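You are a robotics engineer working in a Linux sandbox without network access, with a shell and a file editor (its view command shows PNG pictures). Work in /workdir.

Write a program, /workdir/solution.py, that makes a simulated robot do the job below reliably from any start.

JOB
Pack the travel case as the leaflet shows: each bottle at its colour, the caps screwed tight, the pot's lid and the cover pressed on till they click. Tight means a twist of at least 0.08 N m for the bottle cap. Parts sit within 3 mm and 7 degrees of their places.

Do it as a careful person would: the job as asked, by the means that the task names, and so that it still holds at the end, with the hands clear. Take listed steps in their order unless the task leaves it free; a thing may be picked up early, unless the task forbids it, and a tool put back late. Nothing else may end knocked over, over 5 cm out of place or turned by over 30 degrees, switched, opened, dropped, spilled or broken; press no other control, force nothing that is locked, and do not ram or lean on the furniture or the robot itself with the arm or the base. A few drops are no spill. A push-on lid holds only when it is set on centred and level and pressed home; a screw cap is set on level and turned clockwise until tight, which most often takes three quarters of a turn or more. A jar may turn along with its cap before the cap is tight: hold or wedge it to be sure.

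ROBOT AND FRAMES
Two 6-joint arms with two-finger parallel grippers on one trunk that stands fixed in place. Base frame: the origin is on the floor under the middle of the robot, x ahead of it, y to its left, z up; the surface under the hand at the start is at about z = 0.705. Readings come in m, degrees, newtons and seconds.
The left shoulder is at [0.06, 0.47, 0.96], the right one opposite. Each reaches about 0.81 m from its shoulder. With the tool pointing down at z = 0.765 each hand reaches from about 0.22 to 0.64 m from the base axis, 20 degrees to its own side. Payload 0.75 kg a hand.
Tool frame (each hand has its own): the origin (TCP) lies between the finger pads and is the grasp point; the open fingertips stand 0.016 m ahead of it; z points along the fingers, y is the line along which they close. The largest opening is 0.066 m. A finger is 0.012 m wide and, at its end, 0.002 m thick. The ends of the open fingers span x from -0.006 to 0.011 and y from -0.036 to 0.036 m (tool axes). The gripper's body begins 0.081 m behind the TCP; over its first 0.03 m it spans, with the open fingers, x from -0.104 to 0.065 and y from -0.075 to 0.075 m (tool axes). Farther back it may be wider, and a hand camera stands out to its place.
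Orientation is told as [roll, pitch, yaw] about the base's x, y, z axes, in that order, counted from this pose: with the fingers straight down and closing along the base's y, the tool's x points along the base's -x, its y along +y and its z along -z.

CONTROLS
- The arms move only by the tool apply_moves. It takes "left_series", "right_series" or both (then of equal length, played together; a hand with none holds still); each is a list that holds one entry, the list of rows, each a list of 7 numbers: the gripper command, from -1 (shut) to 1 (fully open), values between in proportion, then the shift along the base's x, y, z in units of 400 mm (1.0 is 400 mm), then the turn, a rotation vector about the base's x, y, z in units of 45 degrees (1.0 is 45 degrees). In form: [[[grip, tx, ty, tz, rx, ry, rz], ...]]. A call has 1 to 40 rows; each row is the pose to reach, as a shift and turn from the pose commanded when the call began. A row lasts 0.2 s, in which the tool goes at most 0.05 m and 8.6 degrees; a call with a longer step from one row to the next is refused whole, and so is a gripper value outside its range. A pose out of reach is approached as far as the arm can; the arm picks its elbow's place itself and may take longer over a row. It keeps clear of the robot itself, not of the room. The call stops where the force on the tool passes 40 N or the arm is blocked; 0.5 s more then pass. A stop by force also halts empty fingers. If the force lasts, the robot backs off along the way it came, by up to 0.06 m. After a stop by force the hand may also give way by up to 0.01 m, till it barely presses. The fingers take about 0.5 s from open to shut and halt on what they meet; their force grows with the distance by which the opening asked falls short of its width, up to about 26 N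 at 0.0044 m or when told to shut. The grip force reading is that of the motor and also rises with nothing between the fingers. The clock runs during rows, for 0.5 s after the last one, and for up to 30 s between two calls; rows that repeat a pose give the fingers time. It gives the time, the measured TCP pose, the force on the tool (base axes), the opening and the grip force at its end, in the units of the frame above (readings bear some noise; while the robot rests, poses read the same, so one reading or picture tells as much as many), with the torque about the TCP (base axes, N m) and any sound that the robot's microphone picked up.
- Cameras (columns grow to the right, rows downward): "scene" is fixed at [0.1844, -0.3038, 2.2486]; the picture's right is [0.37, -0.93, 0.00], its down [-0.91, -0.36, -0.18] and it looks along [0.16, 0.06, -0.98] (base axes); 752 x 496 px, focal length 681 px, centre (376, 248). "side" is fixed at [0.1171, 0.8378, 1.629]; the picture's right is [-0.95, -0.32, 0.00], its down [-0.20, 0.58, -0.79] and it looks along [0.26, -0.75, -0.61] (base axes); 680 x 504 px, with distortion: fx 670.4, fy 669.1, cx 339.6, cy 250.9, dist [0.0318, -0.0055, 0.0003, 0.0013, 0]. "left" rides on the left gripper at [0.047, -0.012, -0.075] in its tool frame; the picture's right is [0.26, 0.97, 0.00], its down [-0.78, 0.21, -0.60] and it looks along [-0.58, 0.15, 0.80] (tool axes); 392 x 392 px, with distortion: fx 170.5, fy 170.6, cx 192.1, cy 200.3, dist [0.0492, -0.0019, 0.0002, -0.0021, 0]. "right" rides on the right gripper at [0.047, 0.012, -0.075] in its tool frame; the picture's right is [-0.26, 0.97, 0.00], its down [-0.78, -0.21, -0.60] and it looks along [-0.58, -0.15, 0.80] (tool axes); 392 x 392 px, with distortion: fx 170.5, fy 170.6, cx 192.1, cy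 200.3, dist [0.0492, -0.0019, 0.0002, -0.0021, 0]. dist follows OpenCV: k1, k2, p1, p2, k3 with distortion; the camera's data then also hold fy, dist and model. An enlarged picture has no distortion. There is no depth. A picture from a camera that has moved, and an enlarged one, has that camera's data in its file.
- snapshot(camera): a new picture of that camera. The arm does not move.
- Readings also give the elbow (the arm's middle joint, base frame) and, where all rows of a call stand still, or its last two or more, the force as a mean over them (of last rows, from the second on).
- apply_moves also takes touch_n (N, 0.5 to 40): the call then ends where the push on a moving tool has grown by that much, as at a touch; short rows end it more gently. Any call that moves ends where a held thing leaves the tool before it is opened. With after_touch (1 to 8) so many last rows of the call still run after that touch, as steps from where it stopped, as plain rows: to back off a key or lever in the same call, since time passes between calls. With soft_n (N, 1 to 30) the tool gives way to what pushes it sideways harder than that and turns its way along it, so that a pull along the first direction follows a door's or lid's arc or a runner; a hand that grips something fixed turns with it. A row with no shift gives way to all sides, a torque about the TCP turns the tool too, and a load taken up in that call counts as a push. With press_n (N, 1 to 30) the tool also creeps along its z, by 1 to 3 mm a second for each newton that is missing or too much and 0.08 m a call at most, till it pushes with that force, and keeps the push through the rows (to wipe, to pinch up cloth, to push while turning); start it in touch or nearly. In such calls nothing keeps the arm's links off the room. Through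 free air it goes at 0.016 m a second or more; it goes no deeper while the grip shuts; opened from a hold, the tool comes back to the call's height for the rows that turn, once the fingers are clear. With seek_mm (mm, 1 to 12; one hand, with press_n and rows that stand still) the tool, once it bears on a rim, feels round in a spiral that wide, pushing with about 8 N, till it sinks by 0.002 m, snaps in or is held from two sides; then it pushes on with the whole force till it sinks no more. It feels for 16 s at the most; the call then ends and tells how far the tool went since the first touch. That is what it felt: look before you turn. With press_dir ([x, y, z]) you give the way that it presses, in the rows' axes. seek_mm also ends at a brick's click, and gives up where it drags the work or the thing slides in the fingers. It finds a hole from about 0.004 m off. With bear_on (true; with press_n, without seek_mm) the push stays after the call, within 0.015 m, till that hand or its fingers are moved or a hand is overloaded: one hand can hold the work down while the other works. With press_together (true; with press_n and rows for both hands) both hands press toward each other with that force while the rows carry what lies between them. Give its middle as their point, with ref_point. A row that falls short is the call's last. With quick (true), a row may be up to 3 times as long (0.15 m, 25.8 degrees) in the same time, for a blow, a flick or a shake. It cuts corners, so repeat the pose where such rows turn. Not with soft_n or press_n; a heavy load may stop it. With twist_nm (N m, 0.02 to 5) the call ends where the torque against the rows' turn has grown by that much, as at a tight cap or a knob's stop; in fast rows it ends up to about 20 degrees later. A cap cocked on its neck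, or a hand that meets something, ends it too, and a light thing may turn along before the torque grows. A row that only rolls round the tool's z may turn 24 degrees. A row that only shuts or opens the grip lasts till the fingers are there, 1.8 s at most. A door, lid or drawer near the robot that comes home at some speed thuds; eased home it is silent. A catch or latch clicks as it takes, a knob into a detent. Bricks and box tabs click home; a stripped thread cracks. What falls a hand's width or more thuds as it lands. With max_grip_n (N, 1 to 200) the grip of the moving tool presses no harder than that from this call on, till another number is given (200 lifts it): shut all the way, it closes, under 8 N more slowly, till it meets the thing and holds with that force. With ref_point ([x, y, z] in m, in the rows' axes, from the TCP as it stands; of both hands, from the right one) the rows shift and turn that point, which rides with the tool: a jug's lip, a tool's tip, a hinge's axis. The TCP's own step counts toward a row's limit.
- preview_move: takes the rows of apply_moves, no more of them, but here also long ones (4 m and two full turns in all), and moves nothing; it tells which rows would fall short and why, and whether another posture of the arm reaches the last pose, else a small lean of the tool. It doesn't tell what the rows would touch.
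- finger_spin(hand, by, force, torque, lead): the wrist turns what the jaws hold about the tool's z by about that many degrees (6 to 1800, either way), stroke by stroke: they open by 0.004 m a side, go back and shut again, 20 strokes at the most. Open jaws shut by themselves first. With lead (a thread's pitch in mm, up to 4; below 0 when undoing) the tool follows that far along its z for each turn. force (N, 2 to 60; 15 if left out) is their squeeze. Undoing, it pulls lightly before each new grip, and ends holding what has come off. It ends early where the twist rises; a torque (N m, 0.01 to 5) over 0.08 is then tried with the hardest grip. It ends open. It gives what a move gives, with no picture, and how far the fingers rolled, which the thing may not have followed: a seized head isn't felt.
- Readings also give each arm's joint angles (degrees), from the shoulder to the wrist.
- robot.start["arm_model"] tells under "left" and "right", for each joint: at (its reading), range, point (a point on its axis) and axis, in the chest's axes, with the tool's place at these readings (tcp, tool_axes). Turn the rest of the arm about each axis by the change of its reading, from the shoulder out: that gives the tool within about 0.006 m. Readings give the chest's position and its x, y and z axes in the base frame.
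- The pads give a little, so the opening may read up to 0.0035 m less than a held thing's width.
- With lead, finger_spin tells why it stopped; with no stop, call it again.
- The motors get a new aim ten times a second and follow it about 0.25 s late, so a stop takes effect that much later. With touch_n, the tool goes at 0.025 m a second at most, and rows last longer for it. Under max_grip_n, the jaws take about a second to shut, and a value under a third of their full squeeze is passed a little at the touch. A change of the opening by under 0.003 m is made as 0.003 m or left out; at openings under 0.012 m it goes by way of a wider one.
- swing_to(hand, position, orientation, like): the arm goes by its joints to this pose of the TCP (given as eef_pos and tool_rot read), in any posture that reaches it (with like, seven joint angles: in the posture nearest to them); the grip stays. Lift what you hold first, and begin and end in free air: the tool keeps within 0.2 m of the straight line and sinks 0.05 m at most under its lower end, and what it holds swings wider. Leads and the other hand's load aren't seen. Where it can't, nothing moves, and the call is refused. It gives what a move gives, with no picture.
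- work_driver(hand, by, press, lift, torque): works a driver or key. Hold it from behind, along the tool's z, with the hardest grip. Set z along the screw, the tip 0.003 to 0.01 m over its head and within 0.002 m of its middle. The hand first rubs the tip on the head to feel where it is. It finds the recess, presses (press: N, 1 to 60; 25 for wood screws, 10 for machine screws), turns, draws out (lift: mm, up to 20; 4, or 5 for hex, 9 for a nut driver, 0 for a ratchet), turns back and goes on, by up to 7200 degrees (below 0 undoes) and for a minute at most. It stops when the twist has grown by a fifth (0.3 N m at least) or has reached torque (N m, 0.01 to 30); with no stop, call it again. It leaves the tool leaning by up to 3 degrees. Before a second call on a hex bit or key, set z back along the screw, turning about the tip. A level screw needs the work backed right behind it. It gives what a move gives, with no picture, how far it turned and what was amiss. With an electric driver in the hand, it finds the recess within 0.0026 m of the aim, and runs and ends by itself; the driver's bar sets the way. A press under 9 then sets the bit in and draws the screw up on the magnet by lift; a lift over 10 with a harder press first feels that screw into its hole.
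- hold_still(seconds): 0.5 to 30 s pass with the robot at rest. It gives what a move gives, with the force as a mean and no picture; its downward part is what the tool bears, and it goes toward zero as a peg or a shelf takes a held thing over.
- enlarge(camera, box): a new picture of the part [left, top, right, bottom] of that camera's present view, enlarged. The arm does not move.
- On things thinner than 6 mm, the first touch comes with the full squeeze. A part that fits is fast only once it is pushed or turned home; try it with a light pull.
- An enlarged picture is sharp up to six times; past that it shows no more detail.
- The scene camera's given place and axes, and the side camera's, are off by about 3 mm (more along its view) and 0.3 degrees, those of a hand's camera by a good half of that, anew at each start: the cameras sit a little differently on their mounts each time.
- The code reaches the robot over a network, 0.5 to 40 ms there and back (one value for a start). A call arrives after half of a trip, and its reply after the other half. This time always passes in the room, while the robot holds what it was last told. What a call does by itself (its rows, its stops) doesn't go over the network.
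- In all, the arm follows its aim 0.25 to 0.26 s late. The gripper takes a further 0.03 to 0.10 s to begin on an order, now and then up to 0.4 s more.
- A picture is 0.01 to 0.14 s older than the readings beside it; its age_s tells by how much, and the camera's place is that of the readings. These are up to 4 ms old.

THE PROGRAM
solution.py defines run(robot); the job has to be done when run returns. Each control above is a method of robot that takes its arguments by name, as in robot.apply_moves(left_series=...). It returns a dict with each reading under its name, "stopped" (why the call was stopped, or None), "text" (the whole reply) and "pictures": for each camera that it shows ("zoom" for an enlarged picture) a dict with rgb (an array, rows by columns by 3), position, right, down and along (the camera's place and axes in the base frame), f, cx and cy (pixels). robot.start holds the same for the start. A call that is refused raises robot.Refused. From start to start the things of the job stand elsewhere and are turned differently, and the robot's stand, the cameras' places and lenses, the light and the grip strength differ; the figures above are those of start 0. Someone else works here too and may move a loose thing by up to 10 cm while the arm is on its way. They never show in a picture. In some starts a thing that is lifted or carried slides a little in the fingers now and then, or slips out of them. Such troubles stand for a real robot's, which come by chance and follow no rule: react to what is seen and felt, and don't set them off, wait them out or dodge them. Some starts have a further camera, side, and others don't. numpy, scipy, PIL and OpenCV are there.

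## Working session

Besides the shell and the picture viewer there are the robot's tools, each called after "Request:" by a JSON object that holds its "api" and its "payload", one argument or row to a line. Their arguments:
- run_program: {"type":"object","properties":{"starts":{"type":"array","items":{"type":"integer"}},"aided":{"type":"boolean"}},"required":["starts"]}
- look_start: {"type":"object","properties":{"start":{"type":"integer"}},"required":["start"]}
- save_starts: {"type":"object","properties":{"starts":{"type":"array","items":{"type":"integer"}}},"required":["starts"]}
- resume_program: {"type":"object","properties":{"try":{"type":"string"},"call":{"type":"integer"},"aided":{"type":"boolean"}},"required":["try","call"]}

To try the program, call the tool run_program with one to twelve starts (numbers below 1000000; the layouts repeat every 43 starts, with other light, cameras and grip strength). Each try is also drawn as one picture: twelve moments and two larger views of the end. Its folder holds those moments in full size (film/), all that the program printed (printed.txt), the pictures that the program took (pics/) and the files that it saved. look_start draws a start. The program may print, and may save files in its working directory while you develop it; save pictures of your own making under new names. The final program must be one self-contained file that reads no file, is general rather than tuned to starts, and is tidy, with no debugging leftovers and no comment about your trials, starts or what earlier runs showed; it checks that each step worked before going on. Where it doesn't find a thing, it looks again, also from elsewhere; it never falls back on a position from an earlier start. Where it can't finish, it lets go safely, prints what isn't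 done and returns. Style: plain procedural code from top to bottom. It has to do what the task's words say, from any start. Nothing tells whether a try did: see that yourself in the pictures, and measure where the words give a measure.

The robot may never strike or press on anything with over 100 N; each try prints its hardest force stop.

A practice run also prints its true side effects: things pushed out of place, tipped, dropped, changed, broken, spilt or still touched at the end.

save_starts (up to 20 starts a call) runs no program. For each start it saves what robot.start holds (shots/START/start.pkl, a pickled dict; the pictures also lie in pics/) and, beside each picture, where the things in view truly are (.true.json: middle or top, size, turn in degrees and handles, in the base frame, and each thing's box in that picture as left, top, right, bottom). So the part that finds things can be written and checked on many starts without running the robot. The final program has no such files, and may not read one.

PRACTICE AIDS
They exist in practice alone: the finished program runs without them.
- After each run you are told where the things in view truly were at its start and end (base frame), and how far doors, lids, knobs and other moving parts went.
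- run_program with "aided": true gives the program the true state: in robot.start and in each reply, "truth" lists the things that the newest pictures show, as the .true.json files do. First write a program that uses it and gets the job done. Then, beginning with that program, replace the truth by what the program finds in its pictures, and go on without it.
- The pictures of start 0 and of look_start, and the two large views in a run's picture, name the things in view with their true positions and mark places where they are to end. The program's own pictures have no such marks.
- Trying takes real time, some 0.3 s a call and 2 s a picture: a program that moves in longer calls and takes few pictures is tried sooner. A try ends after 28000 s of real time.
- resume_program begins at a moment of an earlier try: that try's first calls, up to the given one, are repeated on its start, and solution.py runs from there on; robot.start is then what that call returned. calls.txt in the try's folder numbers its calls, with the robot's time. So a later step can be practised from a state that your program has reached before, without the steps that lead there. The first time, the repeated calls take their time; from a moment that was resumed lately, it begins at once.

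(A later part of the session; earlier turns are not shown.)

```bash
cd /workdir && cat src/b_shapes.py src/c_vision.py
```

```text
# ---------------------------------------------------------------- shapes
# A thing is a pose (origin: middle of its foot) and a few convex pieces.

TABLE_Z, BOARD_Z, CASE_TOP = 0.705, 0.711, 0.030


def ring(radius, z, count=32):
    angle = np.arange(count) * 2 * np.pi / count
    return np.c_[radius * np.cos(angle), radius * np.sin(angle), np.full(count, z)]


def plate(x0, x1, y0, y1, z):
    return np.array([[x0, y0, z], [x1, y0, z], [x1, y1, z], [x0, y1, z]])


def piece(*sections):
    corners = np.unique(np.vstack(sections), axis=0)
    hull = ConvexHull(corners)
    return Record(corners=corners, faces=corners[hull.simplices], planes=np.unique(hull.equations.round(7), axis=0))


def skin(pieces, gap):
    """Points about `gap` apart on the surface of the pieces."""
    points = []
    for face in np.vstack([part.faces for part in pieces]):
        n = int(norm(face - np.roll(face, 1, 0)).max() / gap * 1.5) + 1
        points += [np.array([i, j, n - i - j]) @ face / n for i in range(n + 1) for j in range(n + 1 - i)]
    corners = np.vstack([part.corners for part in pieces])
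    points = np.vstack([corners, points])
    keep = np.unique((points / gap).round(), axis=0, return_index=True)[1]
    return points[np.union1d(keep, np.arange(len(corners)))]


def block(half_x, half_y, z0, z1, bevel=0.0):
    return piece(*(plate(x - half_x, half_x - x, y - half_y, half_y - y, height)
                   for x, y, z in bevel * (1 - np.eye(3)) for height in (z0 + z, z1 - z)))


def drum(*profile):
    return piece(*(ring(radius, z) for radius, z in profile))


SHEET = np.array([[x, y, z] for x in (-0.21, 0.21) for y, z in ((-0.0965, 0), (0.0565, 0.265))])
SHAPES = {
    "board": [block(0.26, 0.16, -0.006, 0)],
    "case": [block(0.104, 0.028, 0, 0.018, 0.0006), block(0.1005, 0.0242, 0.014, CASE_TOP, 0.0006)],
    "bottle": [drum((0.015, 0), (0.016, 0.001), (0.016, 0.0607), (0.0122, 0.066)),
               drum((0.0084, 0.066), (0.0084, 0.0755), (0.0076, 0.078))],
    "cap": [drum((0.0126, 0), (0.0126, 0.017), (0.0116, 0.018))],
    "pot": [drum((0.017, 0), (0.019, 0.002), (0.019, 0.028)), drum((0.016, 0.028), (0.016, 0.034), (0.0146, 0.036))],
    "lid": [drum((0.019, 0), (0.019, 0.0123), (0.0183, 0.013))],
    "soap": [block(0.011, 0.018, 0, 0.056, 0.0013)],
    "cover": [piece(plate(-0.104, 0.104, -0.028, 0.028, 0), block(0.104, 0.028, 0, 0.0823, 0.002).corners),
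              block(0.025, 0.007, 0.082, 0.096, 0.002)],
    "leaflet": [piece(SHEET, plate(-0.21, 0.21, -0.0965, 0.0965, 0))],
    "deck": [block(0.17, 0.62, -0.07, 0)],
}
PLACES = {"pink": -0.079, "yellow": -0.041, "green": -0.003, "orange": 0.039, "purple": 0.080}

# The finger on the +y side with its inner face at y = 0: blade and mount.
FINGER = [piece(plate(-0.0018, 0.008, 0, 0.0019, 0.016), plate(-0.023, 0.0206, 0.0057, 0.0277, -0.045)),
          piece(plate(-0.023, 0.021, 0.005, 0.028, -0.043), plate(-0.026, 0.03, 0.002, 0.04, -0.056),
                plate(-0.026, 0.03, 0.002, 0.04, -0.081))]
# The gripper's rail, the bracket on either side of it and the wrist.
PALM = [piece(*(plate(-0.03, 0.035, -0.075, 0.075, z) for z in (-0.081, -0.108))),
        piece(*(plate(0.03, 0.066, -0.035, 0.035, z) for z in (-0.072, -0.112))),
        piece(plate(-0.062, -0.06, -0.024, 0.024, -0.112), plate(-0.106, -0.102, -0.024, 0.024, -0.094),
              plate(-0.12, -0.03, -0.027, 0.027, -0.14)),
        block(0.032, 0.036, -0.23, -0.108)]
FINGER_SKIN, PALM_SKIN = np.vstack([skin(FINGER[:1], 0.006), skin(FINGER[1:], 0.015)]), skin(PALM, 0.018)
SKINS = {kind: skin(SHAPES[kind], 0.012) for kind in SHAPES if kind not in ("board", "leaflet", "deck")}


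def new_thing(kind, colour, p, R):
    return Record(kind=kind, colour=colour, p=np.array(p, float), R=R, pieces=SHAPES[kind], packed=False)


def moved(thing, p, R):
    return Record(**{**vars(thing), "p": p, "R": R})


def fingers(p, R, width):
    """The two fingers of a tool at this pose, as things."""
    return [Record(kind="finger", colour="dark", p=p + side * R[:, 1] * width / 2, R=R * [1, side, 1], pieces=FINGER)
            for side in (1, -1)]


def placed(thing, points):
    return points @ thing.R.T + thing.p


def distance(thing, points):
    """How far the points lie outside the thing (below zero: inside)."""
    local = (points - thing.p) @ thing.R
    return np.min([(local @ part.planes[:, :3].T + part.planes[:, 3]).max(-1) for part in thing.pieces], axis=0)


def hides(thing, eye, points, margin):
    """Which points the thing, grown by the margin, hides from the eye."""
    start, rays = (eye - thing.p) @ thing.R, (points - eye) @ thing.R
    hidden = np.zeros(len(points), bool)
    for part in thing.pieces:
        rate = rays @ part.planes[:, :3].T
        crossing = (margin - part.planes[:, 3] - part.planes[:, :3] @ start) / (rate + 1e-12)
        enter = np.where(rate < 0, crossing, 0).max(1)
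        hidden |= (enter < np.where(rate >= 0, crossing, 9).min(1)) & (enter < 1)
    return hidden


# ---------------------------------------------------------------- seeing

# Hue angle, its tolerance and the least saturation, in the plane of log(R/G) and log(B/G).
HUES = {"blue": (125, 30, 0.30), "pink": (20, 26, 0.25), "purple": (66, 23, 0.22),
        "yellow": (-82, 17, 0.55), "orange": (-50, 18, 0.5), "green": (-148, 31, 0.35)}


def view_from(picture, arm=None):
    """A picture without distortion and its camera; a hand's camera is put where the calibration has it."""
    image, f = picture["rgb"].astype(np.float32), picture["f"]
    centre = np.array([picture["cx"], picture["cy"]]) - 0.5
    if "dist" in picture:
        lens = np.array([[f, 0, centre[0]], [0, picture["fy"], centre[1]], [0, 0, 1]])
        f *= 1 + max(0, picture["dist"][0]) * (norm(centre) / f) ** 2 * 0.8
        plain = np.array([[f, 0, centre[0]], [0, f, centre[1]], [0, 0, 1]])
        maps = cv2.initUndistortRectifyMap(lens, np.array(picture["dist"]), None, plain, image.shape[1::-1], cv2.CV_32FC1)
        image = np.clip(cv2.remap(image, *maps, cv2.INTER_CUBIC, borderMode=cv2.BORDER_REPLICATE), 0, 255)
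    axes = Rotation.from_matrix(np.array([picture[k] for k in ("right", "down", "along")]).T).as_matrix()
    view = Record(image=image, f=f, centre=centre, p=np.array(picture["position"], float), R=axes, arm=arm, fingers=[],
                  lens=(picture["f"], picture.get("dist", [0])[0]))
    if arm:
        p, R = chain(arm, arm.q)[:2]
        view.q, view.width, view.mount = arm.q, arm.width, ((view.p - p) @ R, R.T @ view.R)
        mount_camera(view)
    else:
        view.p += world.scene_shift
    return view


def mount_camera(view):
    p, R = tool(view.arm, view.q)
    view.p, view.R = p + R @ (view.mount[0] + view.arm.error[9:]), R @ view.mount[1]
    view.fingers = fingers(p, R, view.width)


def project(view, points):
    local = (points - view.p) @ view.R
    return view.centre + view.f * local[..., :2] / np.maximum(local[..., 2:], 1e-3)


def sample(image, pixels):
    flat = pixels.astype(np.float32).reshape(-1, pixels.shape[-2], 2)
    found = cv2.remap(image, flat[..., 0], flat[..., 1], cv2.INTER_LINEAR)
    return found.reshape(pixels.shape[:-1] + image.shape[2:])


def in_sight(view, points, blockers, margin=0.002):
    pixels, size = project(view, points), np.array(view.image.shape[1::-1])
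    seen = ((points - view.p) @ view.R[:, 2] > 0.02) & (pixels > 3).all(1) & (pixels < size - 4).all(1)
    for thing in blockers:
        if seen.any():
            seen[seen] = ~hides(thing, view.p, points[seen], margin)
    return seen


def ramp(value, low, high):
    return np.clip((value - low) / (high - low), 0, 1)


def likeness(rgb, colour):
    """How well pixels fit a colour, from 0 to 1."""
    logs = np.log(rgb + 4)
    red, blue = logs[..., 0] - logs[..., 1], logs[..., 2] - logs[..., 1]
    strength = np.hypot(red, blue)
    if colour not in HUES:
        return ramp(strength, 0.42, 0.3)
    hue, tolerance, least = HUES[colour]
    off = (np.degrees(np.arctan2(blue, red)) - hue + 180) % 360 - 180
    return np.exp(-(off / tolerance) ** 4) * ramp(strength, 0.65 * least, 1.25 * least)


def edge_likeness(inner, outer, colour):
    """How well the colours on both sides of an edge fit the outline of a thing."""
    if colour in HUES:
        return np.clip(likeness(inner, colour) - 0.8 * likeness(outer, colour), 0, 1)
    brighter = np.log((inner.sum(-1) + 12) / (outer.sum(-1) + 12))
    if colour == "white":
        return likeness(inner, colour) * (0.6 + 0.4 * ramp(brighter, 0.02, 0.4))
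    if colour == "dark":
        return likeness(inner, colour) * ramp(-brighter, 0.02, 0.4)
    return np.ones(brighter.shape)


def contour(view, corners):
    """Points along the outline of the corners' hull, and the outward normals in the picture."""
    pixels = project(view, corners)
    order = cv2.convexHull(pixels.astype(np.float32), returnPoints=False)[:, 0]
    order = np.r_[order, order[0]]
    steps = np.diff(pixels[order], axis=0)
    run = np.r_[0, np.cumsum(norm(steps))]
    along = np.linspace(0, run[-1], int(np.clip(run[-1] / 4, 24, 240)), endpoint=False)
    i = np.searchsorted(run, along, "right") - 1
    share = ((along - run[i]) / norm(steps)[i])[:, None]
    return corners[order[i]] * (1 - share) + corners[order[i + 1]] * share, steps[i, ::-1] * [1, -1] / norm(steps)[i, None]


def outlines(thing):
    """The hulls whose outlines show in a picture, each with its colour."""
    hulls = [(part.corners, thing.colour) for part in thing.pieces]
    if thing.kind == "case":
        hulls = [(np.vstack([corners for corners, _ in hulls]), "blue")]
        for colour in ("pink", "yellow", "green"):
            for y in (-0.0214, 0.0214):
                x = PLACES[colour]
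                hulls.append((plate(x - 0.014, x + 0.014, y - 0.00225, y + 0.00225, CASE_TOP), colour))
    elif thing.kind == "cap":
        hulls.append((ring(0.012, 0.0177), "white"))
    elif thing.kind == "cover":
        hulls[1] = (hulls[1][0], "blue")
    elif thing.kind == "leaflet":
        hulls = [(SHEET, "white")]
    elif thing.kind == "finger":
        hulls = hulls[:1]
    return [(placed(thing, corners), colour) for corners, colour in hulls]


def find_edges(view, points, normals, colour, reach):
    """For each outline point, how many pixels outward the best edge lies (nan where there is none)."""
    steps = np.arange(-reach - 3, reach + 3.01, 0.5)
    across = project(view, points)[:, None] + steps[:, None] * normals[:, None]
    rgb = sum(sample(view.image, across + k * normals[:, None, ::-1] * [1, -1]) for k in (-1, 0, 1)) / 3
    count = len(steps) - 12
    inner, outer = (sum(rgb[:, k:k + count] for k in ks) / 4 for ks in (range(4), range(9, 13)))
    contrast = norm(rgb[:, 8:-4] - rgb[:, 4:-8]) / (norm(inner + outer) / 2 + 20)
    score = contrast / (contrast + 0.1) * edge_likeness(inner, outer, colour) * np.exp(-0.5 * (steps[6:-6] / reach) ** 2)
    before, here, after = contrast[:, :-2], contrast[:, 1:-1], contrast[:, 2:]
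    score = score[:, 1:-1] * ((here >= before) & (here >= after) & (here > 0.04))
    best = np.arange(len(points)), score.argmax(1)
    fine = 0.25 * (before - after)[best] / ((before - 2 * here + after)[best] - 1e-9)
    return np.where(score[best] > 0.08, steps[7:-7][best[1]] + fine, np.nan)


def measure(view, thing, blockers, reach):
    """The visible outline points, their pixel offsets and how these change as a point moves."""
    found = [np.zeros((0, 7))]
    for corners, colour in outlines(thing):
        points, normals = contour(view, corners)
        seen = in_sight(view, points, blockers)
        if thing.kind == "finger":
            seen &= (points - thing.p) @ thing.R[:, 2] > -0.025
        elif thing.kind in ("bottle", "pot"):
            seen &= ~hides(thing, view.p, 2 * points - view.p, -0.0003)
        if seen.any():
            points, normals = points[seen], normals[seen]
            local = (points - view.p) @ view.R
            slope = np.c_[normals, -(normals * local[:, :2]).sum(1) / local[:, 2]] * view.f / local[:, 2:]
            found.append(np.c_[points, slope @ view.R.T, find_edges(view, points, normals, colour, reach)])
    found = np.vstack(found)
    return found[:, :3], found[:, 3:6], found[:, 6]


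def shifted(thing, twist, pivot):
    R = turn(twist[3:])
    return moved(thing, pivot + twist[:3] + R @ (thing.p - pivot), R @ thing.R)


def align(views, things, pivot, spread, reaches, others=(), start=(0, 0, 0, 0, 0, 0)):
    """The shift and turn about the pivot that lays the things' outlines on the edges in the views.

    Also gives its information matrix, and how many outline points fit of how many in sight.
    """
    twist, prior = np.array(start, float), np.linalg.inv(spread)
    for reach in reaches:
        trial = [shifted(thing, twist, pivot) for thing in things]
        rows, offsets = [], []
        for view in views:
            for thing in trial:
                blockers = [t for t in [*trial, *others, *view.fingers]
                            if t is not thing and t.kind not in ("board", "case") and thing.kind != "finger"]
                points, slope, offset = measure(view, thing, blockers, reach)
                rows.append(np.c_[slope, np.cross(points - pivot - twist[:3], slope)])
                offsets.append(offset)
        rows, offsets = np.vstack(rows), np.hstack(offsets)
        in_view, rows, offsets = len(offsets), rows[~np.isnan(offsets)], offsets[~np.isnan(offsets)]
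        step = np.zeros(6)
        for scale in np.array([4, 2, 1, 1, 1]) * max(reach / 3, 0.8):
            weight = 1 / (1 + ((offsets - rows @ step) / scale) ** 2) ** 2 / max(1, len(offsets) / 100)
            information = rows.T @ (rows * weight[:, None]) + prior
            step = np.linalg.solve(information, rows.T @ (weight * offsets) - prior @ twist)
        twist = twist + step
    return Record(twist=twist, information=information, fitting=(abs(offsets - rows @ step) < 1.2).sum(), in_view=in_view)


def spread_of(shift, spin, axes=np.eye(3)):
    """A covariance from standard deviations (m, degrees) along the given axes."""
    frame = np.kron(np.eye(2), axes)
    return frame @ np.diag(np.r_[np.broadcast_to(shift, 3), np.radians(np.broadcast_to(spin, 3))] ** 2) @ frame.T


def snapshot(camera):
    reply = world.robot.snapshot(camera=camera)
    return view_from(reply["pictures"][camera], world.arms.get(camera))


def close_up(camera, points):
    """An enlarged view that holds the points, or None where the camera is not turned to them."""
    view, arm = world.cameras[camera], world.arms.get(camera)
    if arm:
        view.q = arm.q
        mount_camera(view)
    rays = (project(view, points) - view.centre) / view.f
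    rays *= 1 + view.lens[1] * np.minimum(norm(rays), 2)[:, None] ** 2
    size = np.array(view.image.shape[1::-1])
    pixels = np.clip(view.centre + view.lens[0] * rays, 0, size)
    if np.ptp(pixels, axis=0).min() < 2:
        return None
    span = size * np.clip((np.ptp(pixels, axis=0) / size).max(), 1 / 6, 1)
    corner = np.clip((pixels.min(0) + pixels.max(0) - span) / 2, 0, size - span)
    box = [int(round(value)) for value in (*corner, *(corner + span))]
    reply = world.robot.enlarge(camera=camera, box=box)
    return view_from(reply["pictures"]["zoom"], arm)


def corners_of(thing, margin=0.0):
    corners = np.vstack([part.corners for part in thing.pieces])
    low, high = corners.min(0) - margin, corners.max(0) + margin
    return placed(thing, np.vstack([plate(low[0], high[0], low[1], high[1], z) for z in (low[2], high[2])]))


def middle(thing):
    return corners_of(thing).mean(0)


def others_than(*things):
    return [t for t in world.things.values() if all(t is not thing for thing in things)]


def refit(view, thing, spread, doubt, others):
    """Fits a thing to a view, searching `doubt` metres round its outline. Gives the thing and the share that fits."""
    pivot = middle(thing)
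    reach = int(np.clip(doubt * view.f / norm(pivot - view.p), 3, 40))
    reaches = [r for r in (reach, reach // 2, reach // 4) if r > 4] + [4, 3, 2]
    fit = align([view], [thing], pivot, spread, reaches, others)
    return shifted(thing, fit.twist, pivot), fit.fitting / max(fit.in_view, 30)
```

```bash
cd /workdir && cat src/e_route.py src/f_calib.py src/g_find.py
```

```text
# ---------------------------------------------------------------- keeping clear

def hand_points(arm, q, width):
    """Points on the surface of the hand and along the underside of the forearm."""
    p, R = tool(arm, q)
    blade = FINGER_SKIN + [0, width / 2, 0]
    places = chain(arm, q)[3]
    forearm = np.linspace(places[2], places[3], 10) - 0.04 * UP
    return np.vstack([np.vstack([blade, blade * [1, -1, 1], PALM_SKIN]) @ R.T + p, forearm])


def clearance(points, obstacles, floor=True):
    """The least room round the points, up to 0.04 m. The table and the board may be neared a little more."""
    room = min(0.04, points[:, 2].min() - TABLE_Z + 0.004) if floor else 0.04
    for thing in obstacles:
        if thing.kind == "board" and not floor:
            continue
        corners = corners_of(thing, 0.04)
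        near = points[((points > corners.min(0)) & (points < corners.max(0))).all(1)]
        if len(near):
            room = min(room, distance(thing, near).min() + {"board": 0.004, "leaflet": -0.006}.get(thing.kind, 0))
    return room


def obstacles(held):
    """What a hand that grips this thing has to keep clear of."""
    return [t for t in others_than(held) if not (t.packed and held and held.kind == "case")]


def held_pose(arm, q=None):
    p, R = tool(arm, q)
    return moved(arm.held, p + R @ arm.hold[0], R @ arm.hold[1])


def room_at(arm, q):
    """The room round the hand, as it is now, and round what it holds."""
    points = hand_points(arm, q, arm.width)
    if arm.held:
        points = np.vstack([points, placed(held_pose(arm, q), SKINS[arm.held.kind])])
    return clearance(points, obstacles(arm.held))


def joint_steps(q0, q1):
    return list(np.linspace(q0, q1, int(abs(q1 - q0).max() / 0.12) + 2)[1:])


def way_up(arm, q, height):
    """A free way from these joint readings up to a height, or None. Where it must, the hand also draws in or back."""
    p, R = tool(arm, q)
    if height <= p[2] + 1e-6:
        return [q]
    needed = min(0.006, room_at(arm, q) - 0.001)
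    inward = (arm.shoulder - p) * [1, 1, 0] / norm((arm.shoulder - p)[:2])
    for aside in (0, 0.02 * inward, 0.05 * inward, -0.04 * R[:, 2], 0.1 * inward, -0.08 * R[:, 2], [0.05, 0, 0]):
        way = line(arm, (p, R), (p + (height - p[2]) * UP + aside, R), 0.02)
        if way and all(room_at(arm, step) > needed for step in way):
            return [q] + way
    return None


def free_way(arm, start, goal):
    """Joint readings that lead from start to goal, as low as there is room."""
    top = max(tool(arm, start)[0][2], tool(arm, goal)[0][2])
    for needed in (0.02, 0.01):
        for height in [0, top] + [z for z in (0.82, 0.85, 0.88, 0.92, 0.97, 1.04, 1.12) if z > top]:
            up, down = (way_up(arm, q, height) or way_up(arm, q, min(height, 0.85)) for q in (start, goal))
            if not (up and down):
                continue
            first, last = up[-1], down[-1]
            high = np.r_[(first[0] + last[0]) / 2, np.radians([-5, 70]), (first[3:] + last[3:]) / 2]
            for stops in ([], [np.r_[last[:3], first[3:]]], [np.r_[first[:3], last[3:]]], *([[high]] if height > 1 else [])):
                stops = [first, *stops, last]
                across = [q for pair in zip(stops, stops[1:]) for q in joint_steps(*pair)]
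                if all(room_at(arm, q) > needed for q in across):
                    return up[1:] + across + down[-2::-1]
    raise Trouble(f"no free way for the {arm.name} arm")


def travel(arm, goal):
    """Moves through free air to these joint readings."""
    if goal is None:
        raise Trouble(f"out of reach of the {arm.name} arm")
    regain_track(arm)
    way = free_way(arm, arm.goal, goal)
    way = [q for last, q in zip([arm.goal] + way, way) if abs(q - last).max() > 1e-6] or [goal]
    if abs(goal - arm.goal)[:3].max() > 0.2:
        arm.trim = np.zeros(6)
    if not follow(arm, way):
        raise Trouble(f"the {arm.name} arm was stopped on its way")


def glide(arm, p, R, pace=0.012, **options):
    """Moves the tool straight to a pose."""
    way = line(arm, tool(arm, arm.goal), (p, R), pace * 0.8)
    if way is None:
        raise Trouble(f"out of reach of the {arm.name} arm")
    return follow(arm, way, **options)


def rise(arm, height, pace=0.012):
    p, R = tool(arm, arm.goal)
    return glide(arm, p + height * UP, R, pace)


def park(arm):
    """Draws the arm back to where it hides nothing from the fixed cameras."""
    R = about(2, 0.4 * arm.side)
    goal = joints(arm, arm.shoulder + R @ [0.25, 0, 0.19], R @ DOWN)
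    if abs(goal - arm.goal).max() > 0.1:
        travel(arm, goal)

# ---------------------------------------------------------------- calibrating the arms
# arm.error holds six joint offsets, the shift of the arm against the map and that of its camera on the hand.

ERROR_SPREAD = np.diag(np.r_[np.radians([1, 1, 1, 2.5, 2.5, 2.5]), 0.01, 0.01, 0.001] ** 2)


def calibrate_mount(arm, views):
    """Finds where the camera sits on the hand from the outlines of the fingers."""
    shifts = []
    for view in views:
        mount_camera(view)
        p, R = tool(arm, view.q)
        fit = align([view], view.fingers, p, spread_of([0.002, 0.002, 0.003], 0.01, R), (16, 10, 6, 3, 2))
        if fit.fitting > 0.5 * fit.in_view:
            shifts.append(fit.twist[:3] @ R)
    if shifts:
        arm.error[9:] -= np.mean(shifts, axis=0)
    return len(shifts) == len(views)


def rough_turn(view, things, pivot):
    """The turn of the map about the pivot that best matches its colours and the board's rim to the view."""
    angles = np.radians(np.arange(-7.5, 7.6, 1.5))
    turns = np.stack(np.meshgrid(angles, angles, angles), -1).reshape(-1, 3)
    matrices = turn(turns).transpose(0, 2, 1)
    score = np.zeros(len(turns))
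    for thing in things:
        points, _ = contour(view, placed(thing, thing.pieces[0].corners))
        if thing.kind == "board":
            corners = placed(thing, plate(-0.26, 0.26, -0.16, 0.16, 0))
            points = np.linspace(corners, np.roll(corners, 1, 0), 20).reshape(-1, 3)
            points = points[in_sight(view, points, view.fingers, 0.008)]
            light = cv2.GaussianBlur(np.log(view.image.sum(2) + 12), (0, 0), 1.5)
            if len(points):
                inner, outer = (sample(light, project(view, (thing.p + k * (points - thing.p) - pivot) @ matrices + pivot))
                                for k in (0.96, 1.04))
                score += np.clip(2 * (outer - inner), 0, 1).sum(1)
        elif thing.colour in HUES:
            points = (0.7 * points + 0.3 * points.mean(0))[::3]
            points = points[in_sight(view, points, view.fingers, 0.008)]
            chart = cv2.GaussianBlur(likeness(view.image, thing.colour), (0, 0), 2.5)
            if len(points):
                score += sample(chart, project(view, (points - pivot) @ matrices + pivot)).sum(1)
    return turns[score.argmax()]


def calibrate_joints(arm, view, things):
    """Improves the joint offsets by one view of the mapped things (a Kalman step)."""
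    mount_camera(view)
    p, _, J, _ = chain(arm, view.q + arm.error[:6])
    p, effect = p + arm.error[6:9], -np.c_[J, np.eye(6, 3)]
    spread = effect @ arm.spread @ effect.T + spread_of(0.0007, 0.25)
    rough = np.zeros(6)
    if np.trace(spread[3:, 3:]) > np.radians(2) ** 2:
        rough[3:] = rough_turn(view, things, view.p)
        rough[:3] = np.cross(rough[3:], p - view.p)
    fit = align([view], things, p, spread, (8, 5, 3, 2), start=rough)
    if fit.fitting < max(60, 0.4 * fit.in_view):
        return False
    gain = arm.spread @ effect.T @ np.linalg.inv(spread)
    arm.error[:9] += gain @ fit.twist
    arm.spread = arm.spread - gain @ (spread - np.linalg.inv(fit.information)) @ gain.T
    return True



def look_down(arm, place, yaw, lean=0.0, height=0.95):
    """Takes the hand over a place, or as near to it as it reaches, its camera facing along the yaw."""
    out = (place - arm.shoulder) * [1, 1, 0]
    p = (arm.shoulder + out * min(1, 0.54 / norm(out))) * [1, 1, 0] + height * UP
    q = joints(arm, p, about(2, yaw) @ about(1, lean) @ DOWN)
    if q is None or room_at(arm, q) < 0.03:
        return False
    travel(arm, q)
    return True


def calibrate(arm):
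    """Looks at the board from several sides until the hand's true pose is known."""
    board, good = world.things["board"], 0
    for x, y, yaw, lean in ((-0.1, 0.12, 0, 0), (-0.06, 0, 70, 0), (0, 0.16, -80, 10), (0.08, 0.08, -160, 0),
                            (-0.12, 0.02, -30, -12), (0, 0.1, 30, 0), (-0.05, 0.1, -110, 0), (0, 0, 0, 10)):
        if not look_down(arm, board.p + [x, y * arm.side, 0], np.radians(yaw) * arm.side, np.radians(lean), 0.95):
            continue
        if not arm.mount_known:
            views = []
            for opening in (0.03, FULL_OPEN):
                set_opening(arm, opening)
                p, R = tool(arm)
                views.append(close_up(arm.name, p + plate(-0.02, 0.02, -0.048, 0.048, 0) @ R.T))
            arm.mount_known = calibrate_mount(arm, views)
        things = [thing for thing in world.things.values() if thing.kind not in ("cover", "leaflet", "deck")]
        good += arm.mount_known and calibrate_joints(arm, snapshot(arm.name), things)
        if good == 5:
            break
    if good < 3:
        raise Trouble(f"the {arm.name} arm could not be calibrated")


# ---------------------------------------------------------------- finding things

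LEVEL, ON_SIDE, ON_FACE, OVERTURNED = np.eye(3), about(0, np.pi / 2), about(1, np.pi / 2), about(1, np.pi)
ROUND = ("bottle", "cap", "pot", "lid")
ASKEW = about(1, 0.4)
RESTS = {"bottle": [LEVEL, ON_FACE], "cap": [LEVEL, ASKEW, ON_FACE], "pot": [LEVEL, ON_FACE, OVERTURNED],
         "lid": [LEVEL, ON_FACE], "soap": [LEVEL, ON_SIDE, ON_FACE], "cover": [LEVEL, ON_SIDE]}
KIT = {"case": ("case", "blue"), "cover": ("cover", "clear"), "pink bottle": ("bottle", "pink"),
       "yellow bottle": ("bottle", "yellow"), "green bottle": ("bottle", "green"), "soap": ("soap", "purple"),
       "lid": ("lid", "orange"), "pot": ("pot", "white"),
       "pink cap": ("cap", "white"), "yellow cap": ("cap", "white"), "green cap": ("cap", "white")}
TABLE = np.array([0.47, 0, TABLE_Z]), np.array([0.3, 0.55])    # middle and half size of the searched area


def grid(half, gap):
    x, y = (np.arange(-(size // gap), size // gap + 0.5) * gap for size in np.broadcast_to(half, 2))
    return np.stack(np.meshgrid(x, y, 0), -1).reshape(-1, 3)


def over_board(points, margin=0.0):
    board = world.things.get("board")
    return board is None or (abs((points - board.p) @ board.R)[..., :2] < np.array([0.26, 0.16]) - margin).all(-1)


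def mark(thing):
    """The point by which a thing is searched: its middle, or the cover's handle."""
    return placed(thing, np.array([0, 0, 0.089])) if thing.kind == "cover" else middle(thing)


def grounded(thing):
    """The thing raised or lowered so that it lies on the board or the table."""
    if thing.kind == "board":
        return moved(thing, np.r_[thing.p[:2], BOARD_Z], thing.R)
    points = placed(thing, np.vstack([part.corners for part in thing.pieces]))
    floor = BOARD_Z if over_board(middle(thing)) else TABLE_Z
    return moved(thing, thing.p + (floor - points[:, 2].min()) * UP, thing.R)


def stood(thing, R, place):
    thing = moved(thing, np.zeros(3), R)
    return grounded(moved(thing, place - mark(thing), R))


def scan(view, thing, shifts, gap):
    """How well the thing's outline suits the view at each shift, give or take the gap."""
    total, count = np.zeros(len(shifts)), 0
    gap = gap * view.f / norm(thing.p - view.p)
    for corners, colour in outlines(thing):
        points, normals = contour(view, corners)
        points, normals = points[::len(points) // 32 + 1], normals[::len(points) // 32 + 1]
        pixels = project(view, points)
        depth = np.minimum(gap, 0.8 * ((pixels - pixels.mean(0)) * normals).sum(1))[:, None]
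        pixels = project(view, points + shifts[:, None])
        inner, outer = sample(view.image, pixels - depth * normals), sample(view.image, pixels + gap * normals)
        contrast = norm(inner - outer) / (norm(inner + outer) / 2 + 20)
        weight = np.ptp(corners, axis=0).max() ** 0.5
        total += weight * (contrast / (contrast + 0.1) * edge_likeness(inner, outer, colour)).mean(1)
        count += weight
    return total / count


def promise(view, thing, scale):
    """A chart of the view that is over 0.25 where the thing's mark may lie. Scale: pixels to the metre."""
    def blurred(chart, metres):
        return cv2.GaussianBlur(chart, (0, 0), metres * scale)

    logs = np.log(view.image + 8)
    if thing.colour in HUES:
        return blurred(likeness(view.image, thing.colour), 0.012 if thing.kind == "case" else 0.003)
    if thing.kind == "cover":
        return 6 * (blurred(logs[..., 2] - logs[..., 0], 0.003) - blurred(logs[..., 2] - logs[..., 0], 0.012))
    if thing.kind == "board":
        return np.ones_like(logs[..., 0])
    detail = abs(blurred(logs[..., 1], 0.001) - blurred(logs[..., 1], 0.003))
    return 25 * blurred(np.minimum(detail, 0.04), 0.008) * likeness(blurred(view.image, 0.003), "white")


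def guesses(view, thing, others, area):
    """Resting poses of the thing that suit the view, with their scores, and the spacing of those tried."""
    size = np.ptp(corners_of(moved(thing, thing.p, LEVEL)), axis=0).max()
    gap = max(0.0035, size / 42)
    chart = promise(view, thing, view.f / norm(area[0] - view.p))
    blockers = [t for t in [*others, *view.fingers] if t.kind in ("deck", "leaflet", "finger")]
    found = []
    for cell in area[0] + grid(area[1] + 13 * gap, 27 * gap):
        for rest in RESTS.get(thing.kind, [LEVEL]):
            shifts = grid(13.5 * gap, gap)
            marks = mark(stood(thing, rest, cell)) + shifts
            keep = in_sight(view, marks, blockers) & (sample(chart, project(view, marks)) > 0.25)
            keep &= (abs(marks - area[0])[:, :2] < area[1]).all(1)
            for other in others if thing.kind != "board" else ():
                keep[keep] = distance(other, marks[keep]) > 0.002
            shifts = shifts[keep]
            upright = thing.kind in ROUND and abs(rest[2, 2]) > 0.99
            halves = (0,) if upright or thing.kind in ("board", "soap") else (0, np.pi)
            for half in halves if len(shifts) else ():
                yaws = [0] if upright else half + np.linspace(0, np.pi, int(size / gap), endpoint=False)
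                scores = np.array([scan(view, stood(thing, about(2, yaw) @ rest, cell), shifts, gap) for yaw in yaws])
                i, j = np.unravel_index(scores.argmax(), scores.shape)
                found.append((scores[i, j], stood(thing, about(2, yaws[i]) @ rest, cell + shifts[j])))
    return sorted(found, key=lambda pair: -pair[0]), gap


def fit_resting(view, thing, doubt, others):
    """Fits a thing that lies flat; lets it lean or lie higher only if that fits clearly better."""
    size = np.ptp(corners_of(thing), axis=0).max()
    yaw = 0.01 if thing.kind in ROUND and abs(thing.R[2, 2]) > 0.999 else np.degrees(2 * doubt / size)
    height = 0.01 if thing.kind == "board" else 0.0003
    flat, share = refit(view, thing, spread_of([doubt, doubt, height], [0.01, 0.01, yaw]), doubt, others)
    if share < 0.8 and not thing.packed and thing.kind not in ("board", "case"):
        free, better = refit(view, flat, spread_of([0.003, 0.003, 0.002], np.degrees(0.005 / size)), 0.003, others)
        if better > share + 0.15:
            return free, better - 0.1
    return flat, share


def search(camera, view, thing, others, area):
    """Searches a view for a thing and checks the best guesses in enlarged pictures. Gives it or None."""
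    found, gap = guesses(view, thing, others, area)
    best, best_score, best_share = None, 0, 0.5
    for score, guess in found[:8]:
        if score < max(0.12, 0.7 * best_score):
            break
        close = close_up(camera, corners_of(guess, 3 * gap))
        if close:
            guess, share = fit_resting(close, guess, 1.5 * gap, others)
            share -= 0.08 * (guess.R[2, 2] < 0.7 and thing.kind != "cover")
            log('   guess', thing.kind, '%.2f %.2f' % (score, share), middle(guess) * 1e3, guess.R[2, 2].round(2))  #D
            if share > best_share:
                best, best_score, best_share = guess, score, share
                best.share = share
    return best


def find_leaflet(view):
    """Finds the leaflet on its stand beside the board, by its print. The start picture shows what an arm hides."""
    place = world.things["board"].p * [1, 1, 0] + [0, -0.5, TABLE_Z]
    scale = view.f / norm(place - view.p)
    view.image = np.maximum(view.image, world.cameras["scene"].image)
    light = np.log(view.image.sum(2) + 24)
    paper = cv2.morphologyEx(light, cv2.MORPH_CLOSE, np.ones((int(0.02 * scale) | 1,) * 2))
    ink = ramp(paper - light, 0.1, 0.4) * ramp(paper - np.percentile(paper, 90), -0.6, -0.3)
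    ink = np.minimum(cv2.GaussianBlur(ink.astype(np.float32), (0, 0), 0.006 * scale), 0.15)
    spots = grid(1.25, 0.1)
    sign = 1.0 * (abs(spots).max(1) < 0.95) - (abs(spots).max(1) > 1.05)
    spots = SHEET.mean(0) + spots[:, :2] @ (SHEET[[2, 1]] - SHEET[0]) / 2
    places, turns = place + grid(0.15, 0.008), [about(2, yaw) for yaw in np.radians(np.arange(-135, -75, 3))]
    scores = np.array([sample(ink, project(view, spots @ R.T + places[:, None])) @ sign for R in turns])
    i, j = np.unravel_index(scores.argmax(), scores.shape)
    leaflet = new_thing("leaflet", "white", places[j], turns[i])
    if scores.max() > 10:
        world.things["leaflet"] = refit(view, leaflet, spread_of([0.01, 0.01, 0.0003], [0.01, 0.01, 3]), 0.012, [])[0]


def overview(area):
    return close_up("scene", area[0] + plate(*np.outer(area[1] + 0.05, [-1, 1]).ravel(), 0.03))


def round_board():
    return world.things["board"].p + [0, 0.06, 0], np.array([0.21, 0.37])


def map_table():
    """Finds the board and the leaflet. The board's known size tells the scene camera's true height."""
    view, fixed = overview(TABLE), others_than()
    case = search("scene", view, new_thing(*KIT["case"], TABLE[0], LEVEL), fixed, TABLE)
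    for area in ([(case.p, 0.12)] if case else []) + [TABLE]:
        board = search("scene", view, new_thing("board", "dark", TABLE[0], LEVEL), fixed, area)
        if board:
            world.scene_shift = (BOARD_Z - board.p[2]) * UP
            world.things["board"] = grounded(board)
            return find_leaflet(snapshot("scene"))
    raise Trouble("the board was not found")


def search_scene(names):
    """Searches the scene camera's view for these things: round the board, then on the whole table."""
    for area in (round_board(), TABLE):
        names = [name for name in names if name not in world.things]
        view = overview(area) if names else None
        for name in names:
            thing = search("scene", view, new_thing(*KIT[name], area[0], LEVEL), others_than(), area)
            if thing:
                world.things[name] = thing
```

```bash
cd /workdir && cat src/h_plan.py src/w_main.py src/x_dev.py src/x_exp9.py
```

```text
# ---------------------------------------------------------------- planning
# A thing goes to its goal in one move, or by way of rests on the board where it changes hands or grip.

def both_ways(*angles):
    return sorted({sign * angle for angle in angles for sign in (1, -1)})


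# Point on the thing, turn of the jaws from the thing's y, width there, and the tool's leans from the thing's top.
ANY_LEAN = both_ways(0, 15, 30, 45, 60, 75, 90, 105, 120, 135)
GRIPS = {
    "bottle": [((0, 0, 0.047), 0, 0.032, ANY_LEAN)],
    "cap": [((0, 0, 0.0125), 0, 0.025, [0]), ((0, 0, 0.010), 0, 0.025, ANY_LEAN[:9] + ANY_LEAN[10:])],
    "pot": [((0, 0, 0.022), 0, 0.038, ANY_LEAN)],
    "lid": [((0, 0, 0.0085), 0, 0.038, ANY_LEAN)],
    "soap": [((0, 0, 0.043), 0, 0.036, ANY_LEAN), ((0, 0, 0.043), 90, 0.022, ANY_LEAN)],
    "case": [((x, 0, 0.026), 0, 0.0485, both_ways(0, 15, 30, 40)) for x in (0, -0.03, 0.03)],
    "cover": [((0, 0, 0.0905), 0, 0.014, both_ways(0, 15, 30, 40)), ((0, 0, 0.0905), 90, 0.05, both_ways(30, 45, 60))]
    + [((x, -0.01, 0.008), 90 * side, 0.002, [135 * side, 145 * side]) for x in (-0.103, 0.103) for side in (1, -1)],
}
# Over the board: the foot of a packed thing, where it first meets its place, and where it waits above it.
SEAT = {"bottle": 0.006, "cap": 0.072, "pot": 0.018, "lid": 0.046, "soap": 0.006, "cover": 0.018}
MOUTH = {"bottle": CASE_TOP, "cap": 0.084, "pot": CASE_TOP, "lid": 0.054, "soap": CASE_TOP, "cover": CASE_TOP}
HOVER = {"bottle": 0.055, "cap": 0.105, "pot": 0.055, "lid": 0.075, "soap": 0.055, "cover": 0.102}
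LIFT, BACK_OFF, SCREW_REACH = 0.025, 0.05, 0.565
HAND_CORNERS = np.vstack([part.corners for part in PALM])


def seat(name):
    """The thing of this name as it sits in the packed case."""
    case, (kind, colour) = world.things["case"], KIT[name]
    x = {"pot": PLACES["orange"], "cover": 0}.get(kind, PLACES.get(name.split()[0], PLACES.get(colour)))
    return new_thing(kind, colour, placed(case, np.array([x, 0, SEAT[kind]])), case.R)


def grips(kind):
    """The grips on a kind of thing; each has as many tool poses (in the thing's frame) as the thing has like sides."""
    copies = np.array([about(2, angle) for angle in np.radians(np.arange(0, 360, 15 if kind in ROUND else 180))])
    found = []
    for point, yaw, width, leans in GRIPS[kind]:
        for lean in leans:
            R = about(2, np.radians(yaw)) @ about(1, np.radians(lean)) @ DOWN
            p = point - R @ (PINCH + [0 if kind == "cap" else 0.002, 0, 0])
            packs = lean == 0 if kind == "cap" else abs(lean) <= 45 and (yaw == 0 or kind != "cover")
            cost = (lean if lean > 0 else -2 * lean) / 40 if packs else np.inf
            for R, p in [(R, p)] + [(R * [-1, -1, 1], p + 0.004 * R[:, 0])] * (kind == "case"):
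                sides = copies[:1] if kind == "case" else copies
                found.append(Record(p=sides @ p, R=sides @ R, width=width, packing=cost,
                                    cost=2 + 3 * (width < 0.005) + 20 * abs(point[0]) * (kind == "case")))
    return found


def strain(arm, p, R, lift):
    """How ill it suits the arm to come to these tool poses and to lift them; inf where it can't."""
    q = np.degrees(solve(arm, p, R))
    cost = (3 * ramp(q[..., 2], 55, 28) ** 2 + ramp(q[..., 4], 35, 12) + ramp(abs(q[..., 3]), 60, 170)
            + 2 * ramp(abs(q[..., 5]), 140, 170) + ramp(-R[..., 2, 2], 1, 0.5))
    for shift in (lift * UP, -BACK_OFF * R[..., 2]):
        other = np.degrees(solve(arm, p + shift, R))
        cost += ramp(other[..., 2], 40, 26) + 5 * ramp(abs(other - q).max(-1), 30, 90)
    cost[p[..., 2] + (R[..., 2, :] @ HAND_CORNERS.T).min(-1) < BOARD_Z + 0.006] = np.inf
    inside = ((q > np.degrees(LOW) + 6) & (q < np.degrees(HIGH) - 6)).all(-1)
    return np.where(inside & (cost < 9), cost, np.inf)


def jaw_room(arm, p, R, lift, opening, others):
    """The room round the hand at a grip, backed off from it and lifted."""
    poses = [joints(arm, p + shift, R) for shift in (0, -BACK_OFF * R[:, 2], -BACK_OFF / 2 * R[:, 2], lift * UP)]
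    if any(q is None for q in poses):
        return -1
    return min(clearance(hand_points(arm, q, opening), others) for q in poses)


def free_rests(thing, turns, gap, room):
    """The poses in which the thing can lie on the board with this much room round it."""
    board, others = world.things["board"], [t for t in obstacles(thing) if t.kind != "board"]
    places, rests = placed(board, grid([0.26, 0.16], gap)), []
    for R in turns:
        first = grounded(moved(thing, board.p - R @ middle(moved(thing, np.zeros(3), LEVEL)), R))
        corners = corners_of(first)
        edges = np.linspace(corners[:, None], corners[None], int(np.ptp(corners, axis=0).max() / 0.012) + 2)
        edges = np.unique((edges.reshape(-1, 3) / 0.008).round(), axis=0) * 0.008
        shifts = places - board.p
        shifts = shifts[over_board(corners + shifts[:, None], 0.004).all(1)]
        for other in others:
            near = distance(other, middle(first) + shifts) < norm(np.ptp(corners, axis=0)) / 2 + room
            near[near] = distance(other, edges + shifts[near][:, None]).min(1) < room
            shifts = shifts[~near]
        rests += [moved(first, first.p + shift, R) for shift in shifts]
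    return rests


def relays(thing):
    turns = [LEVEL]
    if thing.kind not in ROUND or thing.R[2, 2] < -0.5:
        rests = RESTS[thing.kind] if thing.kind not in ROUND else [ON_FACE]
        turns += [about(2, yaw) @ rest for rest in rests for yaw in np.radians(np.arange(0, 360, 20))]
    return free_rests(thing, turns, 0.03 if len(turns) == 1 or thing.kind == "cover" else 0.06, 0.02)


def plan(thing, goals, costs, packing):
    """The first move of the best way to one of the goals, or None."""
    poses = [thing, *goals, *(relays(thing) if packing else [])]
    ends, others = 1 + np.arange(len(goals)), obstacles(thing)
    ways = [(arm, grip) for arm in world.arms.values() for grip in grips(thing.kind)]
    lifts = np.full(len(poses), LIFT)
    if packing:
        lifts[ends] = HOVER[thing.kind] - SEAT[thing.kind]
    places, axes = np.array([pose.p for pose in poses])[:, None], np.array([pose.R for pose in poses])[:, None]
    table = np.zeros((len(poses), len(ways), len(ways[0][1].p)))
    for k, (arm, grip) in enumerate(ways):
        p, R = places + (axes @ grip.p[..., None])[..., 0], axes @ grip.R
        table[:, k] = strain(arm, p, R, lifts[:, None, None]) + grip.cost
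        if packing:
            table[ends, k] += grip.packing
        if thing.kind == "cap":
            roll = np.nan_to_num(np.degrees(solve(arm, p[ends], R[ends]))[..., 5])
            table[ends, k] += np.where(roll < -45, ramp(roll, -150, -45), np.inf)
    table[ends] += np.reshape(costs, (-1, 1, 1))
    checked, best = np.zeros(table.shape, bool), table.min(2)

    def check(i, k, copy):
        arm, grip = ways[k]
        room = jaw_room(arm, placed(poses[i], grip.p[copy]), poses[i].R @ grip.R[copy], lifts[i], grip.width + 0.008, others)
        table[i, k, copy] += 3 * ramp(room, 0.012, 0.001) if room > 0.001 else np.inf
        checked[i, k, copy], best[i, k] = True, table[i, k].min()

    for _ in range(3000):
        reached, steps = np.r_[0, np.full(len(poses) - 1, np.inf)], []
        for _ in range(4 if packing else 1):
            holding = reached[:, None] + best
            holding[ends] = np.inf
            resting = holding.min(0) + best
            reached = resting.min(1)
            steps.append((reached, resting.argmin(1), holding.argmin(0)))
        totals = np.array([step[0][ends] for step in steps])
        if not np.isfinite(totals.min()):
            return None
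        count, i = np.unravel_index(totals.argmin(), totals.shape)
        i, route = ends[i], []
        for _, way, source in steps[count::-1]:
            route, i = [(source[way[i]], way[i]), (i, way[i])] + route, source[way[i]]
        route = [(i, k, table[i, k].argmin()) for i, k in route]
        unchecked = [entry for entry in route if not checked[entry]]
        if not unchecked:
            (_, k, take), (i, _, put) = route[:2]
            arm, grip = ways[k]
            log('PLAN', thing.kind, '%.1f' % totals.min(), [(ways[k][0].name[0], int(k) % (len(ways) // 2), *(middle(poses[i])[:2] * 100).round().astype(int).tolist()) for i, k, _ in route[1::2]], checked.sum())  #D
            return Record(arm=arm, width=grip.width, take=(grip.p[take], grip.R[take]), goal=poses[i],
                          put=poses[i].R @ grip.R[put], last=i in ends)
        for entry in unchecked:
            check(*entry)
    return None


def neck_reach(case):
    """How far the worst placed bottle's neck is from the nearer shoulder."""
    necks = placed(case, np.outer([PLACES[colour] for colour in ("pink", "yellow", "green")], [1, 0, 0]))
    return np.min([norm((necks - arm.shoulder)[:, :2]) for arm in world.arms.values()], axis=0).max()


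def plan_case():
    """The least move of the case that brings the bottles' necks under an upright hand."""
    case = world.things["case"]
    turns = [about(2, np.radians(yaw)) @ case.R for yaw in both_ways(0, 12, 24, 45, 70, 90)]
    goals = [goal for goal in free_rests(case, turns, 0.008, 0.016) if neck_reach(goal) < SCREW_REACH]
    costs = np.array([60 * norm(goal.p - case.p) + 3 * norm(turn_between(case.R, goal.R))
                      + 1.5 * ramp(neck_reach(goal), SCREW_REACH - 0.025, SCREW_REACH) for goal in goals])
    order = costs.argsort()[:300]
    return plan(case, [goals[i] for i in order], costs[order], False) if goals else None

def wake(robot):
    world.robot, world.things = robot, {"deck": new_thing("deck", None, [0, 0, 0.835], LEVEL)}
    world.scene_shift = np.zeros(3)
    world.arms = {name: Record(name=name, side=side, shoulder=np.array([0.06, 0.47 * side, 0.96]),
                               signs=np.array([-side, 1, 1, -side, 1, -side]), error=np.zeros(12),
                               spread=ERROR_SPREAD, mount_known=False, opening=FULL_OPEN, held=None)
                  for name, side in (("left", 1), ("right", -1))}
    take_reading(robot.start)
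    world.cameras = {name: view_from(picture, world.arms.get(name)) for name, picture in robot.start["pictures"].items()}
    for arm in world.arms.values():
        lose_track(arm)


import pickle
np.set_printoptions(precision=1,suppress=True,linewidth=190)
LOG=open('log.txt','w')
def log(*a): print(*a,file=LOG,flush=True)
def dump(name,view,things,others=()):
    dump.n=getattr(dump,'n',0)+1; name=name.replace(' ','_')
    pickle.dump((Record(**{**vars(view),'image':view.image.astype(np.uint8)}),things,others),open('v%03d_%s.pkl'%(dump.n,name),'wb'))
    k=2 if view.image.shape[1]<400 else 1
    im=cv2.resize((255*(view.image/255)**0.6).astype(np.uint8),None,fx=k,fy=k,interpolation=cv2.INTER_CUBIC)
    for t in things:
        for corners,col in outlines(t):
            P,N=contour(view,corners); ok=in_sight(view,P,[b for b in [*things,*others,*view.fingers] if b is not t and b.kind not in('board','case')])
            if t.kind in ('bottle','pot'): ok&=~hides(t,view.p,2*P-view.p,-0.0003)
            if ok.any():
                for u,o in zip(project(view,P[ok]),find_edges(view,P[ok],N[ok],col,3)): cv2.circle(im,tuple(((u+.5)*k-.5).round().astype(int)),k,(0,255,0) if abs(o)<1.2 else (255,0,0),-1)
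    cv2.putText(im,'%d %s'%(dump.n,name),(5,30),0,1.1,(255,255,0),2); cv2.imwrite('d%03d_%s.jpg'%(dump.n,name),im[...,::-1]); LOG.write('   [%d]\n'%dump.n)
def state(arm,tag):
    r=world.reading; p,R=tool(arm); h=arm.name
    print(arm.side,*arm.command,*arm.q,*r[h+'_wrist_force'],*r[h+'_moment'],file=open('k.txt','a'))
    extra={k:str(v)[:90] for k,v in r.items() if k in('heard','stopped') and v}
    log(' %-9s'%tag,'t%.0f'%r['time_s'],'z%.1f'%((p[2]-BOARD_Z)*1000),miss(arm)[:3]*1000,np.degrees(miss(arm)[3:]),'Fz%.0f'%r[h+'_wrist_force'][2],'Mz%.2f'%r[h+'_moment'][2],'w%.1f'%(arm.width*1000),extra or '')
class Counted:
    def __init__(s,robot,n=0): s.r,s.n,s.start,s.Refused=robot,n,robot.start,robot.Refused
    def __getattr__(s,k):
        f=getattr(s.r,k)
        def g(**kw):
            s.n+=1; return f(**kw)
        return g
def save_state(tag=''):
    pickle.dump({k:v for k,v in vars(world).items() if k!='robot'},open('state_%d.pkl'%world.robot.n,'wb')); log('STATE',tag,world.robot.n)
def restore(robot,path):
    n=int(path.split('_')[-1][:-4]); vars(world).update(pickle.load(open('/workdir/runs/'+path,'rb'))); world.robot=Counted(robot,n); take_reading(robot.start)
    for t in world.things.values(): t.pieces=SHAPES[t.kind]
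def run(robot):
    import traceback
    try: run2(robot)
    except Exception: log(traceback.format_exc()[-600:])
def run2(robot):
    wake(Counted(robot)); T=world.things
    for a in world.arms.values(): park(a)
    map_table(); search_scene(list(KIT)); log({k:(middle(t)*1e3).round() for k,t in T.items()})
    for a in world.arms.values():
        calibrate(a); log(a.name,np.degrees(a.error[:6]),a.error[6:]*1000,world.reading['time_s']); park(a)
    save_state('calibrated')
    c=T['case']; goals=free_rests(c,[about(2,y)@c.R for y in (-.7,.7,0)],0.01,0.016); goals=[g for g in goals if neck_reach(g)<SCREW_REACH]
    m=plan(c,goals,[-20*norm(g.p-c.p)-2*norm(turn_between(c.R,g.R))+9 for g in goals],False)
    take('case',m); set_down('case',m); park(m.arm); save_state('case moved')
    for name in ['pink bottle','yellow bottle','green bottle','pink cap','yellow cap','green cap','pot','lid','soap','cover']:
        while not T[name].packed:
            m=plan(T[name],[seat(name)],[0],True); log('MOVE',name,m and (m.arm.name,m.last,m.width))
            if m is None: break
            take(name,m); (pack if m.last else set_down)(name,m); park(m.arm); save_state(name)
```

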